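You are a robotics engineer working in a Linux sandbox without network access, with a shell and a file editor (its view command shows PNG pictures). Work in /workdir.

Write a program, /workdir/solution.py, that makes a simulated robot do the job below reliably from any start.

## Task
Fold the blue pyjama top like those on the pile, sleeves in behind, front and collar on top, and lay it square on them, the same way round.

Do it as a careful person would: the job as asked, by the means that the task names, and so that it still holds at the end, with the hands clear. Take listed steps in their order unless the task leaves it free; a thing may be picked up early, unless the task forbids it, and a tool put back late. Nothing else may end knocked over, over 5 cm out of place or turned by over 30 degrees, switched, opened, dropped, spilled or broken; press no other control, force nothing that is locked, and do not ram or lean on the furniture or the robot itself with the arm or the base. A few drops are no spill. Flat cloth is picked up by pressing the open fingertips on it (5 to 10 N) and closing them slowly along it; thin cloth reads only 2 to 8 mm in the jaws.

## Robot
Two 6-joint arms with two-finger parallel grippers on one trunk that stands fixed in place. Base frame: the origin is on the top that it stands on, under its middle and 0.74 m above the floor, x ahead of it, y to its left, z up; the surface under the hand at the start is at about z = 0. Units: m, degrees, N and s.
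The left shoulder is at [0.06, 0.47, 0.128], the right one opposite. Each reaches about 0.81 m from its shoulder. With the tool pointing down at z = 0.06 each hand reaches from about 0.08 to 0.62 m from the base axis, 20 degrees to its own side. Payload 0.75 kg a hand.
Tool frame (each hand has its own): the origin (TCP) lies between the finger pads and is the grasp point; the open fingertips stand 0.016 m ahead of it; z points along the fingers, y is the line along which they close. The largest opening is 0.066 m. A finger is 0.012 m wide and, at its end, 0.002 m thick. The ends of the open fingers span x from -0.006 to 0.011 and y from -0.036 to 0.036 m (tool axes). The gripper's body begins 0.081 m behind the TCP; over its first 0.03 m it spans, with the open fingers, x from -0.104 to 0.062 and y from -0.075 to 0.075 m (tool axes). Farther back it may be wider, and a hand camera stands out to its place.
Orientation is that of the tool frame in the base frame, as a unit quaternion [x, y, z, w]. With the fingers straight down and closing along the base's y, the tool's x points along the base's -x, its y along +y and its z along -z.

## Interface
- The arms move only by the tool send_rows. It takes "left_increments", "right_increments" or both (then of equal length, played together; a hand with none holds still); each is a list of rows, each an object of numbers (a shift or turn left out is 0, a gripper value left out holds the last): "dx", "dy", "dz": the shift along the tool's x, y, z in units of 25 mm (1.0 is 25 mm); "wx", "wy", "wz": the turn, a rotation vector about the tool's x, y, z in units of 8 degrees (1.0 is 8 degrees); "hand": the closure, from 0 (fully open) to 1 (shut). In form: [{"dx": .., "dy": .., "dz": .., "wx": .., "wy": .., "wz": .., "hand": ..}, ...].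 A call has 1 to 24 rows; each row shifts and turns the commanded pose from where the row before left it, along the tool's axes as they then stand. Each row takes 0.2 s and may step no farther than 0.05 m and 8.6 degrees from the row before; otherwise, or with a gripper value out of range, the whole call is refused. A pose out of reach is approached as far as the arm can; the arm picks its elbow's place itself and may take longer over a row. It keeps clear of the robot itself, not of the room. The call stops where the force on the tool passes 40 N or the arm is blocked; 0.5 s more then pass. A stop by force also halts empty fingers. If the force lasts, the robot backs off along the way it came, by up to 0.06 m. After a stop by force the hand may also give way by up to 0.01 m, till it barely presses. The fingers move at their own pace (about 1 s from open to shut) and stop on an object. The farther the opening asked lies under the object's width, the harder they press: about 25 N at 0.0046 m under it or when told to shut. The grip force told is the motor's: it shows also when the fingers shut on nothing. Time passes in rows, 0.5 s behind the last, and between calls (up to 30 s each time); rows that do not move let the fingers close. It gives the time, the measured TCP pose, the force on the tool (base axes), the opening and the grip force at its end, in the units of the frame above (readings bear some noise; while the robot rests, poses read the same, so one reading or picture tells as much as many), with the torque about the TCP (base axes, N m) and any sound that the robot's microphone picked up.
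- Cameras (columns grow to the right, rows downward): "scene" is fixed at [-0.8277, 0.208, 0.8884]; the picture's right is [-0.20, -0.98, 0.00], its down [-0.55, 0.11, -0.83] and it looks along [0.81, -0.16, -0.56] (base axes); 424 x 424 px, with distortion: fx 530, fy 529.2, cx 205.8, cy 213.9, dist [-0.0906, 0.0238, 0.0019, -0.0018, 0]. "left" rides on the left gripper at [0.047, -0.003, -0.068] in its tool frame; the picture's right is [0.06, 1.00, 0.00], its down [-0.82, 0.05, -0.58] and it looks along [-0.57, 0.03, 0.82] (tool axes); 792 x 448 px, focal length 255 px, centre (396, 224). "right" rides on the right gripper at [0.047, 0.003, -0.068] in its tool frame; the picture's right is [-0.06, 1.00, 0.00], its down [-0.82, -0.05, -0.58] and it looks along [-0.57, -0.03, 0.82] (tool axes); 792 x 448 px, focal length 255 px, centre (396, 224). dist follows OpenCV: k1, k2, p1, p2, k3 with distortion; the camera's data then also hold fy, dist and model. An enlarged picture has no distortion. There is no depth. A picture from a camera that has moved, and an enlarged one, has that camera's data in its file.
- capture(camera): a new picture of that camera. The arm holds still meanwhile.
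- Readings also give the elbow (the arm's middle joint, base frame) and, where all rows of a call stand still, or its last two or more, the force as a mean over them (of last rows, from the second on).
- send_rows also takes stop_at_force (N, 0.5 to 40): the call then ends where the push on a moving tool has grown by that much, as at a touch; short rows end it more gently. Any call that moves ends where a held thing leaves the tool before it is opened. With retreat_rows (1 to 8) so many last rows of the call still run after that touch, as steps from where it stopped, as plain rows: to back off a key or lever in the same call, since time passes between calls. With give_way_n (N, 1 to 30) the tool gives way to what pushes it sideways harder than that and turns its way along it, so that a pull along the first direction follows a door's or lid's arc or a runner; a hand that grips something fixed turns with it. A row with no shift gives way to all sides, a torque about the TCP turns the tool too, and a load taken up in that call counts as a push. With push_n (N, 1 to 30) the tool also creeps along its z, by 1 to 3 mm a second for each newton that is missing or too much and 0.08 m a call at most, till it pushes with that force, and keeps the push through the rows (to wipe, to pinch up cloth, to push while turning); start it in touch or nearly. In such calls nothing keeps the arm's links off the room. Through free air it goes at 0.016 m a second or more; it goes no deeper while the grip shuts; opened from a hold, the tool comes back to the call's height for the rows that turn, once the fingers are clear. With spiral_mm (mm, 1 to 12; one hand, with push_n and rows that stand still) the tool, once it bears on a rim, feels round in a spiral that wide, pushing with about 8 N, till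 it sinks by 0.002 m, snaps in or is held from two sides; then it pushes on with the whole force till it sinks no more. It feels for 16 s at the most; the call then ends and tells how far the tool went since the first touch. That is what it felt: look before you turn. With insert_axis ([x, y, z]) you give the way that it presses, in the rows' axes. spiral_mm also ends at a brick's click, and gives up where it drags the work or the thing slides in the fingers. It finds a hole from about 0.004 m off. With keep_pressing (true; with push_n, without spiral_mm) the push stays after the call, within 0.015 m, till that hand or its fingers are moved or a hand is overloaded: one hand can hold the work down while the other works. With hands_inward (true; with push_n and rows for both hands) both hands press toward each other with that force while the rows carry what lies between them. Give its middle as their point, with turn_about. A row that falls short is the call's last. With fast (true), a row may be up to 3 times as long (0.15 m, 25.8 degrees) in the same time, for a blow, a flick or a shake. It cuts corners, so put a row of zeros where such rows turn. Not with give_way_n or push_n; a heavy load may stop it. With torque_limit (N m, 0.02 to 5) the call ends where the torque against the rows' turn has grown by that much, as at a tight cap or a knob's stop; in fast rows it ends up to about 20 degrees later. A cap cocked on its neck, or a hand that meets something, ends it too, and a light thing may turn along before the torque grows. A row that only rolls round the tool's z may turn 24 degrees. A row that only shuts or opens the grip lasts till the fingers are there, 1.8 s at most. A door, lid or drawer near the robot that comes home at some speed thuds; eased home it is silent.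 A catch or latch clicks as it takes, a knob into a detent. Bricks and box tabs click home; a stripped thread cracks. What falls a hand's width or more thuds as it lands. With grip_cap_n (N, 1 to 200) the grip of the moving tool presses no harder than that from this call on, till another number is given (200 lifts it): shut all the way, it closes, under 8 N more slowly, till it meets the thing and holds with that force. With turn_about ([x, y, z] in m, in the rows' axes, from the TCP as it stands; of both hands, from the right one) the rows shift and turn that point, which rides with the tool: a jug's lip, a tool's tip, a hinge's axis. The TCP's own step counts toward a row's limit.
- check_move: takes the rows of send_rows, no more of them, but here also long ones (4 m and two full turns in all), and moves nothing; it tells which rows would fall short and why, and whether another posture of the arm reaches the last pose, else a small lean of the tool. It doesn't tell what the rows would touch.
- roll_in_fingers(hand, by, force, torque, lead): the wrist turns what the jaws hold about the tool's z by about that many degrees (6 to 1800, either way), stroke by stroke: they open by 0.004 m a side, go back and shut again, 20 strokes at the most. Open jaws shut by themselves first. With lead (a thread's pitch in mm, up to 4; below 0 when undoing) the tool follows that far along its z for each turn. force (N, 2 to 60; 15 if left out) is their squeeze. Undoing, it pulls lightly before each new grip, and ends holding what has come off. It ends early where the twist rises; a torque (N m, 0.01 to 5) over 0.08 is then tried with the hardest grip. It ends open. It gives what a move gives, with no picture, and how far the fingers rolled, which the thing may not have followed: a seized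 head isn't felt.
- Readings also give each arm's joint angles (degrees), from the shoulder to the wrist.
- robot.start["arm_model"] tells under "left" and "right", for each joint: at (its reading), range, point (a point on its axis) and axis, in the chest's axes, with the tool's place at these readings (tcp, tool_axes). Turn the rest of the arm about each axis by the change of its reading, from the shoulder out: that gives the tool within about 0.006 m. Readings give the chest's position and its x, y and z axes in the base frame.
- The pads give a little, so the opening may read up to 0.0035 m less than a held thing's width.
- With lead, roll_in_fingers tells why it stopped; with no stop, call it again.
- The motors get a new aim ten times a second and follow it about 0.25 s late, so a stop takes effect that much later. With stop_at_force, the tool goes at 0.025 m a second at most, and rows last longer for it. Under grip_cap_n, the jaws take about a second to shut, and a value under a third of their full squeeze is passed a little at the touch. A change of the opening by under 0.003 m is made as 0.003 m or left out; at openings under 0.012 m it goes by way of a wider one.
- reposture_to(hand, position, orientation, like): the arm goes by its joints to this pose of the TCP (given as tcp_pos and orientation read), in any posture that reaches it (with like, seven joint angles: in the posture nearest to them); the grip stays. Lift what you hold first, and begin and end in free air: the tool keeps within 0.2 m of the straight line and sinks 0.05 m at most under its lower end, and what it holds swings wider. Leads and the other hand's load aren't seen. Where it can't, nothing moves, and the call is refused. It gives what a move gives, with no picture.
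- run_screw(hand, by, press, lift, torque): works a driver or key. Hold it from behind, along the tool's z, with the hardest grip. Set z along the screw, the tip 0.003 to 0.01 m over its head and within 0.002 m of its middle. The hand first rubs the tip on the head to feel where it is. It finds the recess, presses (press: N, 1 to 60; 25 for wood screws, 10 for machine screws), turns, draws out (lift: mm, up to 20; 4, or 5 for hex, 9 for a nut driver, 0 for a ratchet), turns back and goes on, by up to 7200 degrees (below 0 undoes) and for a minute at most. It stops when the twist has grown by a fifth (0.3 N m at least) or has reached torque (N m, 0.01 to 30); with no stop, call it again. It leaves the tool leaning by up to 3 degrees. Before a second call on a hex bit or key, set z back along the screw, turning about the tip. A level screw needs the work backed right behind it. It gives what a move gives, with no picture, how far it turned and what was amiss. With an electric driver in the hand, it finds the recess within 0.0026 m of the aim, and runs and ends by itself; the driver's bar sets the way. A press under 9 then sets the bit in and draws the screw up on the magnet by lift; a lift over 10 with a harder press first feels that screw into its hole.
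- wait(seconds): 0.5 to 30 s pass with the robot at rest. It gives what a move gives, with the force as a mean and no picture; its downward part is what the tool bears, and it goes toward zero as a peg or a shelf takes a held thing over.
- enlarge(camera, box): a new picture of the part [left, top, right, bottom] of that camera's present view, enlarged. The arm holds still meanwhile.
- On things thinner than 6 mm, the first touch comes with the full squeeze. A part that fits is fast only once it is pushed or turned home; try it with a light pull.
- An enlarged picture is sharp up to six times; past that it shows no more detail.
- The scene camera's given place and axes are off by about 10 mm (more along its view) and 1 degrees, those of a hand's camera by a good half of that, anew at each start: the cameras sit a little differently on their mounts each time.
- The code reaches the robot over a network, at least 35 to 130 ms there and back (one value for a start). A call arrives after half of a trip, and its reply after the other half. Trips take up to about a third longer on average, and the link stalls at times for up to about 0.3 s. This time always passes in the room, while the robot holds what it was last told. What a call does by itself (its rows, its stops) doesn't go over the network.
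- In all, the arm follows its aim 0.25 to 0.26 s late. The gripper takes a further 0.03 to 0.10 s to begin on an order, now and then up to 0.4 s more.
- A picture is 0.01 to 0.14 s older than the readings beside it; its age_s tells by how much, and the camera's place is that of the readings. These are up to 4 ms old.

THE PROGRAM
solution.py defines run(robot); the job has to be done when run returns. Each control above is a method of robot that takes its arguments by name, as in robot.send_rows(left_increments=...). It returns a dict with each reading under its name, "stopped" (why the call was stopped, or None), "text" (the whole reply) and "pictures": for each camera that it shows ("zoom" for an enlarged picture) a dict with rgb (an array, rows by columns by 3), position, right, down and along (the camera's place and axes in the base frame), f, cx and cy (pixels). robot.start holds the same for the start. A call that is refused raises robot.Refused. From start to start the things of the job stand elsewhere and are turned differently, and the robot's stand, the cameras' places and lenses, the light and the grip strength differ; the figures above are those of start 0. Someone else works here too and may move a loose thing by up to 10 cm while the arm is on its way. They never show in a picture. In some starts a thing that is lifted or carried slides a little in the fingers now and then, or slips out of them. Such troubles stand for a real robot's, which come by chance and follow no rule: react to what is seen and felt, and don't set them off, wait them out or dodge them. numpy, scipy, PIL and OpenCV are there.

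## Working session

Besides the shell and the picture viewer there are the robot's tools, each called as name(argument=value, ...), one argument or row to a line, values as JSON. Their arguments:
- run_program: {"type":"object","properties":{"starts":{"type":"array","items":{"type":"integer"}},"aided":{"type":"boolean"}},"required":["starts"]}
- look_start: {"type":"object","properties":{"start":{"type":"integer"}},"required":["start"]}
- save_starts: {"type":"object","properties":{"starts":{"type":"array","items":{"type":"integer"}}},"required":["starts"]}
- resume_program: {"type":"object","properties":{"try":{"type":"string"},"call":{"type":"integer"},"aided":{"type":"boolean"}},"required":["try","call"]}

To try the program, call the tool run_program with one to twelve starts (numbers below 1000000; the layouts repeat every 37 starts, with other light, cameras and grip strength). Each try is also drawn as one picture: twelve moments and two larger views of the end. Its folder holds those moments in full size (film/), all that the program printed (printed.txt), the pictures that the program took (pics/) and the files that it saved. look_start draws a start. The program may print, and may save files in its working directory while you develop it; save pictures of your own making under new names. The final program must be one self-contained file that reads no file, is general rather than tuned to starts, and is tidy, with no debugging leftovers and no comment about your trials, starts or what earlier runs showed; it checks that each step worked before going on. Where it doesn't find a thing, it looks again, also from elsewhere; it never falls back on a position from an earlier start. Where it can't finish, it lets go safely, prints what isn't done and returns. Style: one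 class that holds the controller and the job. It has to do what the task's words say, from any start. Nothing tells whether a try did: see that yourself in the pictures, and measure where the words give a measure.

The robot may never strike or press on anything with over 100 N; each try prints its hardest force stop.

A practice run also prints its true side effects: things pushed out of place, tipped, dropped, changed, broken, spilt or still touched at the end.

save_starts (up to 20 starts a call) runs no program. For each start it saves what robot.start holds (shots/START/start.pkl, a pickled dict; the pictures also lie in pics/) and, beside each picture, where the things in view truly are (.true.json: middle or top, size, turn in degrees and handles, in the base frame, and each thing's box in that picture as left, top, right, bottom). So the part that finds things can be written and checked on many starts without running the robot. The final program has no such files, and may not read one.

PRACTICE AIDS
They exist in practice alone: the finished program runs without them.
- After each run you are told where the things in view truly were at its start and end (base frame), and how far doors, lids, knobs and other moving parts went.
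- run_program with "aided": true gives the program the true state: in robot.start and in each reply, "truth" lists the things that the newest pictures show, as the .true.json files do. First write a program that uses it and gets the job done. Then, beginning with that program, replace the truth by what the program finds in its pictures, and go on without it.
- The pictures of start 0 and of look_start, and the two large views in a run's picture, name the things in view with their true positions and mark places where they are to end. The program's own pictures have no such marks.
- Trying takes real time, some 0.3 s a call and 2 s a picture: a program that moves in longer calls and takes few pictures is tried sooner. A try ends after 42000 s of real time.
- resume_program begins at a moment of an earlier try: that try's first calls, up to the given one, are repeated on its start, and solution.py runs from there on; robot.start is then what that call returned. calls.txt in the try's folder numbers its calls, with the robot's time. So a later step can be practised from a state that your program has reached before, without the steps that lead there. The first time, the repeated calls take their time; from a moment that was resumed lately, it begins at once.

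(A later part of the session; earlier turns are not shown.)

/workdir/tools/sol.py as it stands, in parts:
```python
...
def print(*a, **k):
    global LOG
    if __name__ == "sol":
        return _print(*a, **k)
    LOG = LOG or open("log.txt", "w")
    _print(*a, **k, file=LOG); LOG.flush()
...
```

View /workdir/v/v1.png

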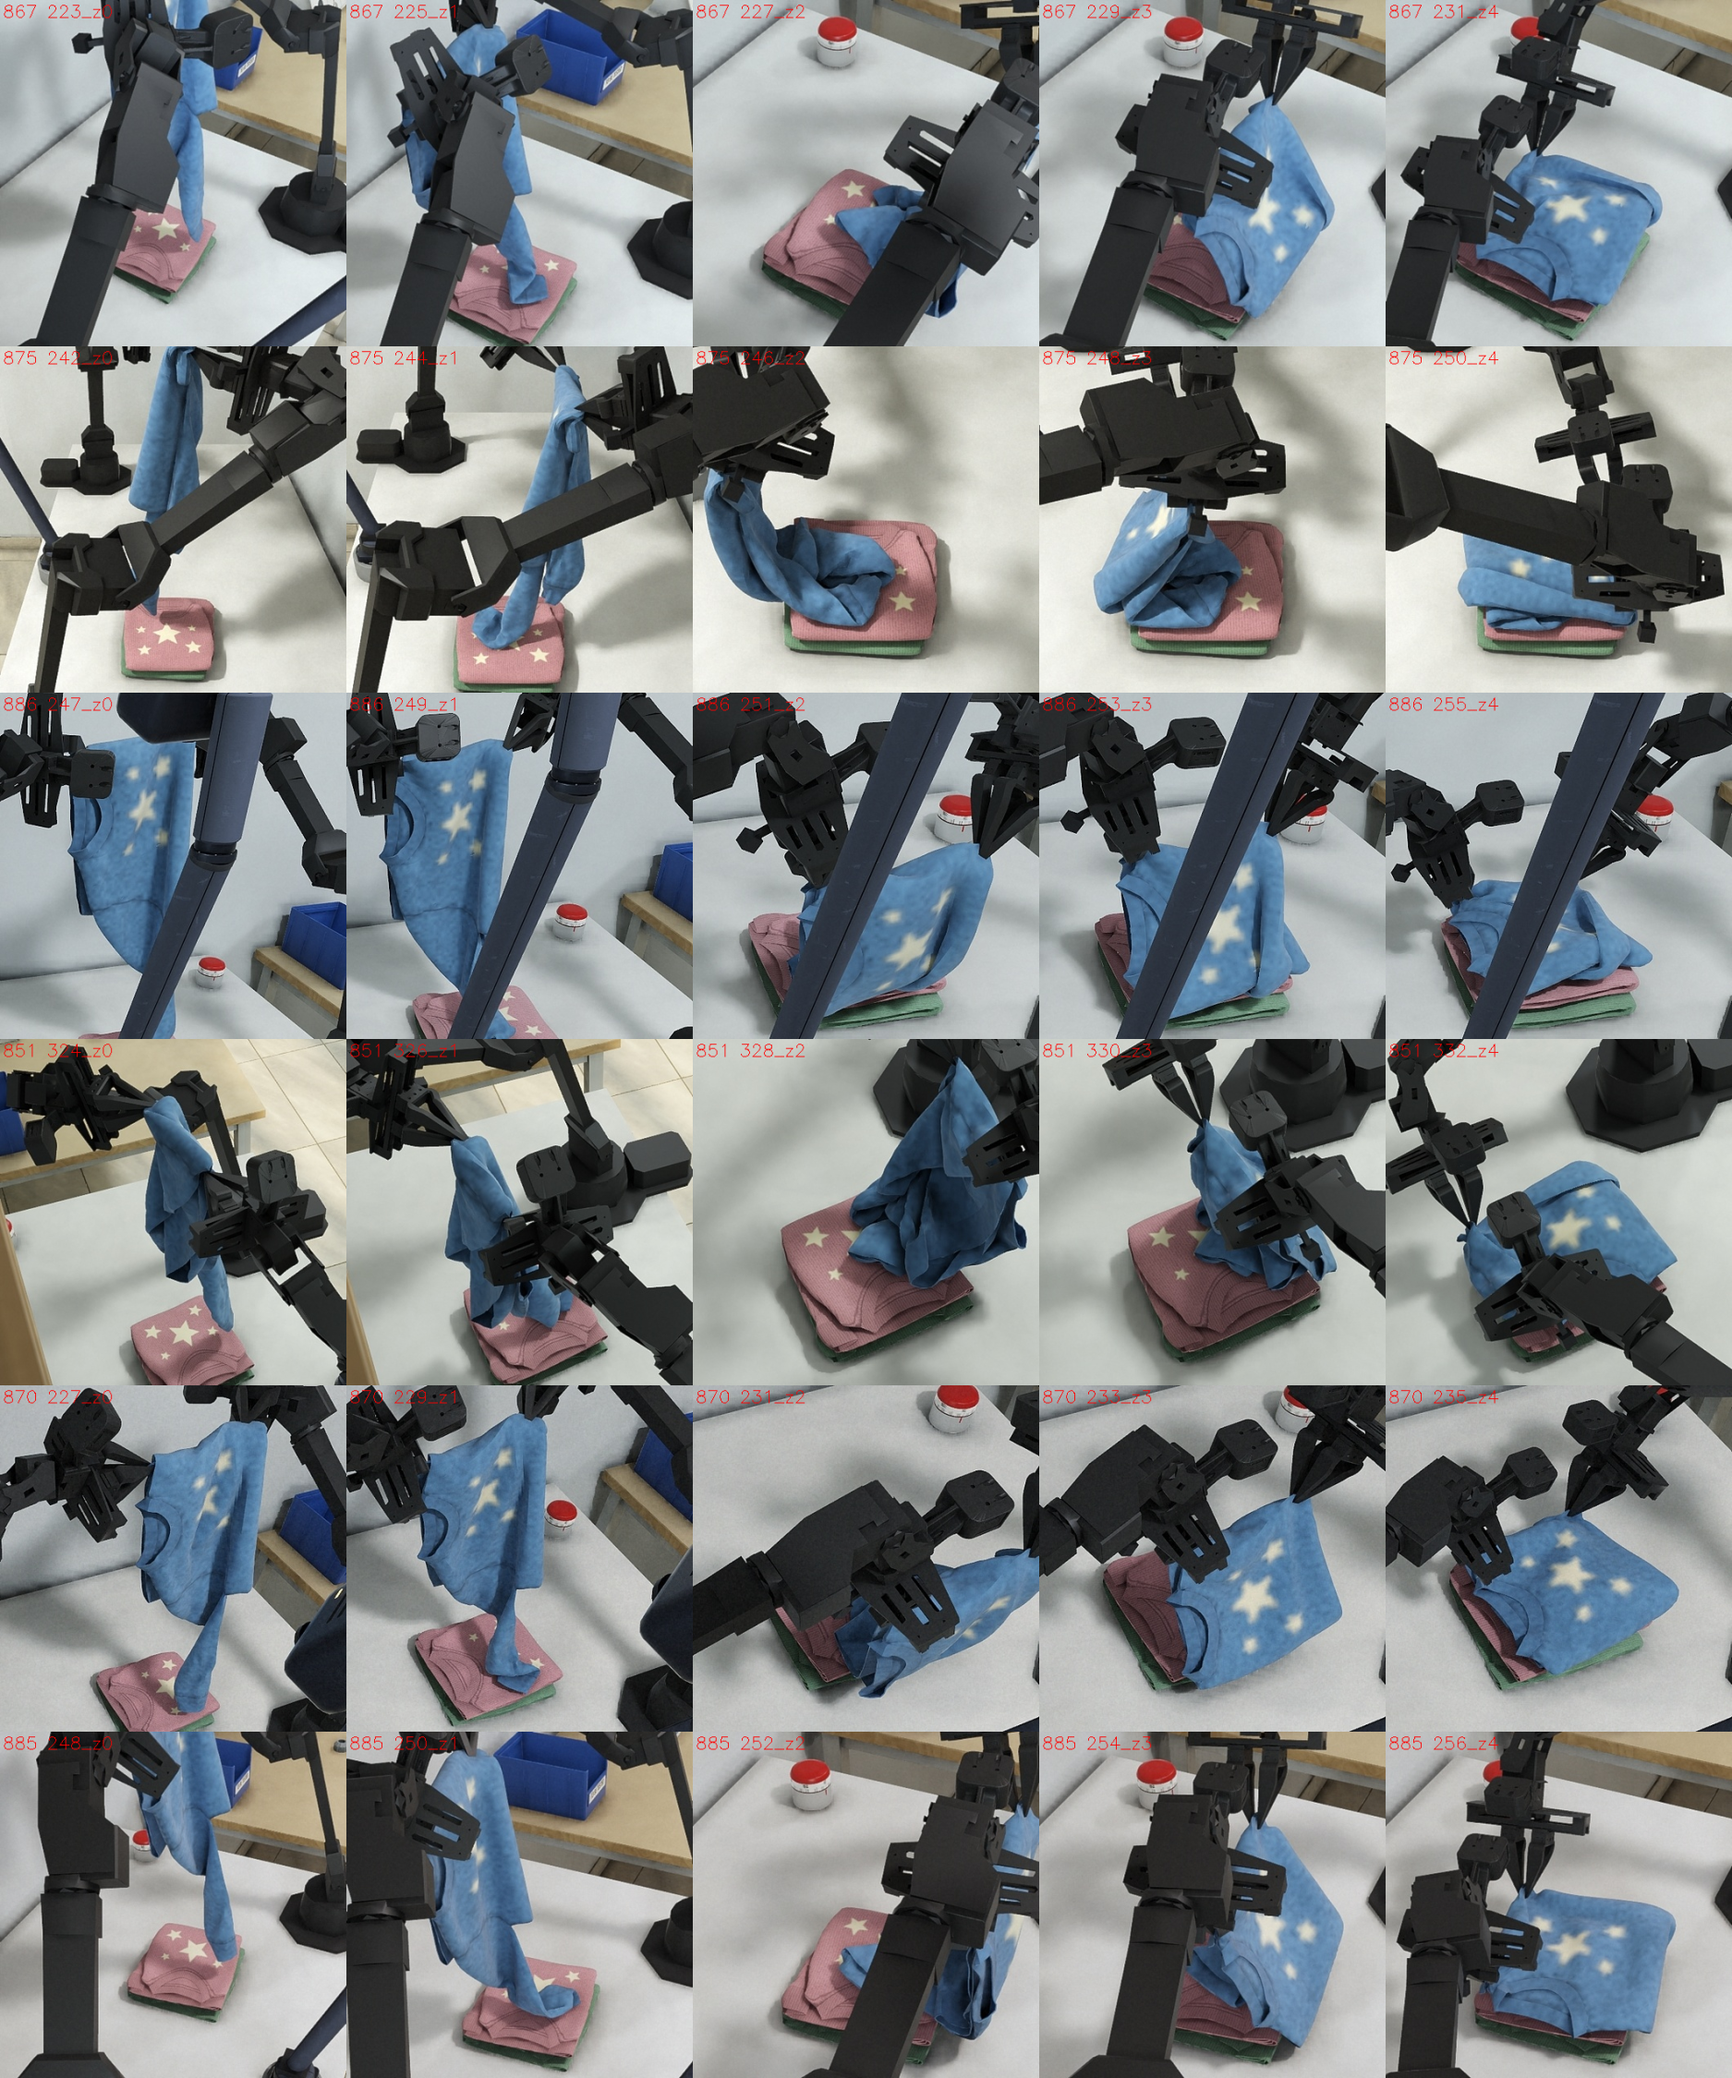

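```bash
cd /workdir; cat > tools/geo.py <<'E'
import glob,re,sys,os,numpy as np
OUT={'054 793':'ROLL','054 787':'ROLL','054 795':'wr','055 814':'ROLL','055 817':'crease-','055 832':'CREASE','055 837':'CREASE','055 849':'crease-','056 824':'CREASE','056 851':'ROLL','056 867':'ROLL','056 875':'ROLL','056 886':'ROLL','056 869':'peek'}
num=lambda l:[float(x) for x in re.findall(r'-?\d+\.?\d*',l)]
for r in sys.argv[1:]:
  for d in sorted(glob.glob(f'/workdir/runs/{r}_start*')):
    L=open(d+'/log.txt').read().split('\n'); st=int(d.split('start')[1]); B=st%37 in (0,3,6,10,12,16,18,19,23,24,34,35); Z={}; pin=None
    for i,l in enumerate(L):
        if l.startswith('[pinch'): pin=l
        if re.match(r'\[z\d\]',l):
            P=np.array([num(m) for m in re.findall(r'[lr] \[([^]]*)\]',l)]); v=num([x for x in L[i:i+3] if 'in pile' in x][0]); H=np.array(v[:4]).reshape(2,2); c=0 if B else 1
            Z[l[2]]=dict(c=np.r_[H[c],1000*P[c,2]],f=np.r_[H[1-c],1000*P[1-c,2]],T=np.c_[np.array(v[4:14]).reshape(5,2),v[14:19]],pin=pin)
    if '4' not in Z: continue
    pin=Z['0']['pin']; P=np.array([num(m) for m in re.findall(r'[lr] \[([^]]*)\]',pin)]); g=re.findall(r'g(\d+\.\d)',pin)[::1 if B else -1]
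    z=Z['2']; y=Z['1']; f=lambda a:'('+' '.join(f'{x:4.0f}' for x in a)+')'
    ln=re.findall(r'/ *(-?\d+)',[l for l in L if 'carry' in l][-1])[::1 if B else -1]
    var=open(d+'/variant.txt').read()[:14] if os.path.exists(d+'/variant.txt') else ''
    print(r,st,'AB'[B],f"{var:14s} lean {ln[0]:>3} {ln[1]:>3} g {g[0]} {g[1]} span {1000*np.linalg.norm(P[0]-P[1]):.0f} {np.linalg.norm(z['c']-z['f'])-1000*np.linalg.norm(P[0]-P[1]):+3.0f} dz {z['f'][2]-z['c'][2]:3.0f} z0: farsh {f(Z['0']['T'][3])} cuff {f(Z['0']['T'][0])} ncuff {f(Z['0']['T'][1])} end farsh {f(Z['4']['T'][3,:2])}",OUT.get(f'{r} {st}',''))
E
python3 tools/geo.py 051 054 055 056 | sort -k3,3 -s
```

```text
051 704 A                lean  35 -17 g 4.4 6.1 span 153  +6 dz  14 z0: farsh (  -9  108  351) cuff ( -88  -45   81) ncuff (  42  -44  264) end farsh ( -70   70) 
051 707 A                lean   0  35 g 4.5 4.5 span 161  +8 dz  13 z0: farsh (  52  139  343) cuff ( -56  118   36) ncuff (  35    4  234) end farsh ( -96  129) 
051 708 A                lean  35 -17 g 7.8 5.2 span 148  +5 dz  10 z0: farsh ( -15  109  341) cuff ( -56    6   73) ncuff (  47  -33  264) end farsh ( -74   79) 
051 712 A                lean  38 -20 g 7.6 8.5 span 148  +5 dz  15 z0: farsh (  -8  115  340) cuff ( -73  -27   68) ncuff ( -16  -33  275) end farsh ( -59   80) 
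051 718 A                lean  35 -17 g 4.3 7.3 span 148  +7 dz  16 z0: farsh ( -16  103  342) cuff ( -52   -8   78) ncuff (  62   -9  270) end farsh ( -75   66) 
054 779 A {}             lean  35 -17 g 6.0 7.2 span 154  +6 dz  15 z0: farsh ( -10  116  343) cuff ( -87  -28   84) ncuff (  53  -10  270) end farsh ( -75   86) 
054 781 A {}             lean  35 -17 g 4.4 7.2 span 153 +10 dz  18 z0: farsh (  -9   94  346) cuff (-102    1   83) ncuff (  -2  -47  276) end farsh ( -76   50) 
054 786 A {'AGAIN': 1, ' lean  35   0 g 6.0 7.4 span 162  +3 dz  26 z0: farsh (   2  140  350) cuff ( -61   56   59) ncuff (  15   27  294) end farsh ( -71  108) 
054 788 A {}             lean  35 -17 g 7.7 7.0 span 158  +2 dz  21 z0: farsh ( -11  112  339) cuff ( -56   -2   79) ncuff (   1  -54  283) end farsh ( -72   85) 
054 799 A {}             lean  35 -17 g 6.4 7.2 span 160  +2 dz  20 z0: farsh ( -15  105  340) cuff ( -41    5   81) ncuff (   6  -28  272) end farsh ( -70   82) 
054 804 A {}             lean  35 -15 g 4.5 7.2 span 154  +7 dz  17 z0: farsh (  -2  111  340) cuff ( -88  -27   80) ncuff ( -15  -29  273) end farsh ( -70   90) 
051 713 B                lean   3  35 g 4.4 5.5 span 155  +6 dz  18 z0: farsh (  11  119  326) cuff ( -59   13   56) ncuff (  14  -51  271) end farsh ( -60   81) 
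051 719 B                lean  -2  35 g 4.1 6.9 span 153  +8 dz  16 z0: farsh (  12  125  326) cuff ( -56   19   55) ncuff (  46  -55  273) end farsh ( -54   80) 
051 721 B                lean   5  35 g 4.6 6.5 span 156  +8 dz  17 z0: farsh (  10  124  341) cuff ( -28  -47   57) ncuff (  18  -44  280) end farsh ( -71   89) 
054 783 B {}             lean  15  35 g 6.7 5.3 span 165  +2 dz  34 z0: farsh ( -14  129  329) cuff (  14   17   63) ncuff (  64   15  284) end farsh ( -49   63) 
054 787 B {}             lean -17  38 g 4.5 6.3 span 159  +5 dz  36 z0: farsh (  11  153  340) cuff ( -42   67   57) ncuff (  12  -32  296) end farsh ( -70  113) ROLL
054 793 B {}             lean  -2  35 g 3.3 6.9 span 160 +11 dz  39 z0: farsh (   6  108  322) cuff ( -33  -58   67) ncuff (  47  -54  297) end farsh ( -23   63) ROLL
054 795 B {'AGAIN': 1, ' lean -13  35 g 4.3 4.3 span 162  +2 dz  32 z0: farsh (  -1  145  338) cuff ( -43   49   55) ncuff (  58   71  328) end farsh ( -65   95) wr
055 814 B C              lean  -5  35 g 4.7 4.3 span 164 +10 dz  25 z0: farsh (  -7   93  331) cuff ( -25   40   86) ncuff ( -11  -35  284) end farsh ( -58   68) ROLL
055 817 B LS             lean   0  32 g 4.8 5.1 span 155 +14 dz  31 z0: farsh (  -5  124  319) cuff ( -52  -14   56) ncuff (  26  -38  289) end farsh ( -99   81) crease-
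055 820 B MH             lean  15  35 g 6.2 4.9 span 148 +14 dz  30 z0: farsh ( -20  135  326) cuff ( -57   26   56) ncuff (  19    8  294) end farsh ( -55   92) 
055 826 B LMS            lean  -5  32 g 4.9 7.8 span 147 +19 dz  33 z0: farsh (  13  133  319) cuff (  -8   34   55) ncuff (  46  -20  295) end farsh ( -66   86) 
055 832 B MCST           lean   3  35 g 3.5 4.3 span 150 +12 dz   6 z0: farsh ( -11  139  341) cuff ( -79  -21   67) ncuff ( -26  -28  283) end farsh ( -77  111) CREASE
055 833 B CSH            lean  12  35 g 5.9 4.9 span 160  -0 dz  17 z0: farsh (  -6   97  329) cuff (-118   -6   82) ncuff ( -15  -44  271) end farsh ( -76   82) 
055 837 B SHT            lean  18  35 g 4.4 6.8 span 164  +4 dz  11 z0: farsh (   7  156  336) cuff ( -57   87   56) ncuff (  27  -28  287) end farsh ( -79  109) CREASE
055 838 B LHT            lean   5  30 g 6.3 4.1 span 161  +5 dz   6 z0: farsh (   1  145  331) cuff ( -46   47   56) ncuff (  24  -36  288) end farsh ( -72  100) 
055 848 B MT             lean  -2  35 g 6.6 6.6 span 142 +14 dz  11 z0: farsh (  -1  138  316) cuff ( -49   79   56) ncuff (  31  -28  285) end farsh ( -62  109) 
055 849 B LMCSHT         lean  12  30 g 4.3 8.6 span 147  +6 dz  10 z0: farsh (  -4  120  336) cuff ( -88   14   67) ncuff (   5   -8  270) end farsh ( -83   93) crease-
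056 783 B 26 30 10 35 0  lean  15  30 g 5.7 7.2 span 153  +3 dz  21 z0: farsh (  -3   91  321) cuff ( -93  -34   71) ncuff (  -9  -15  284) end farsh ( -69   77) 
056 824 B 26 15 10 35 0  lean  25  30 g 4.8 4.5 span 151  +0 dz  26 z0: farsh ( -31  135  340) cuff ( -90   18   71) ncuff ( -15  -22  290) end farsh ( -83  102) CREASE
056 851 B 18 30 10 35 1  lean  35  30 g 4.9 4.3 span 147  -1 dz  25 z0: farsh ( -22   84  335) cuff (-101    7   89) ncuff ( -24  -37  300) end farsh ( -71   75) ROLL
056 854 B 18 15 10 35 0  lean  10  30 g 3.0 6.8 span 160 +10 dz  23 z0: farsh ( -21   94  333) cuff ( -92   31   90) ncuff ( -18  -28  276) end farsh ( -73   67) 
056 863 B 18 30 20 35 0  lean   5  30 g 6.1 6.8 span 158  +7 dz  29 z0: farsh ( -15   77  325) cuff ( -59   27   79) ncuff ( -20  -52  310) end farsh (-101   60) 
056 867 B 18 15 20 35 2  lean   7  30 g 7.1 6.5 span 165  +3 dz  31 z0: farsh ( -13   90  331) cuff ( -77  -37   88) ncuff ( -17  -12  287) end farsh ( -61   67) ROLL
056 869 B 26 30 20 35 3  lean -15  38 g 5.8 6.5 span 146  +6 dz  33 z0: farsh (   0  122  338) cuff ( -56  -35   62) ncuff (  39   -3  318) end farsh ( -99   96) peek
056 870 B 26 15 20 35 0  lean  15  30 g 5.0 6.7 span 155  +5 dz  30 z0: farsh ( -37   69  323) cuff (-104  -23   87) ncuff (  53  -11  277) end farsh ( -51   48) 
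056 874 B 26 0 10 50 2   lean  -7  30 g 4.2 5.7 span 143 +10 dz  22 z0: farsh ( -19   87  322) cuff ( -69  -35   72) ncuff ( -12  -41  304) end farsh ( -71   79) 
056 875 B 26 15 15 50 0  lean  12  30 g 6.8 7.8 span 156  +7 dz  35 z0: farsh ( -16   83  336) cuff ( -41   43   89) ncuff ( -17  -29  278) end farsh ( -96   62) ROLL
056 885 B 26 30 15 35 1  lean  12  30 g 6.1 6.5 span 155  +9 dz  33 z0: farsh ( -22   98  346) cuff (-101   27   98) ncuff ( -23  -20  288) end farsh (-100   83) 
056 886 B 22 22 15 35 3  lean  12  30 g 4.8 4.3 span 157  +4 dz  28 z0: farsh (  -8  105  325) cuff ( -55   35   71) ncuff ( -23  -19  290) end farsh ( -58   75) ROLL
```

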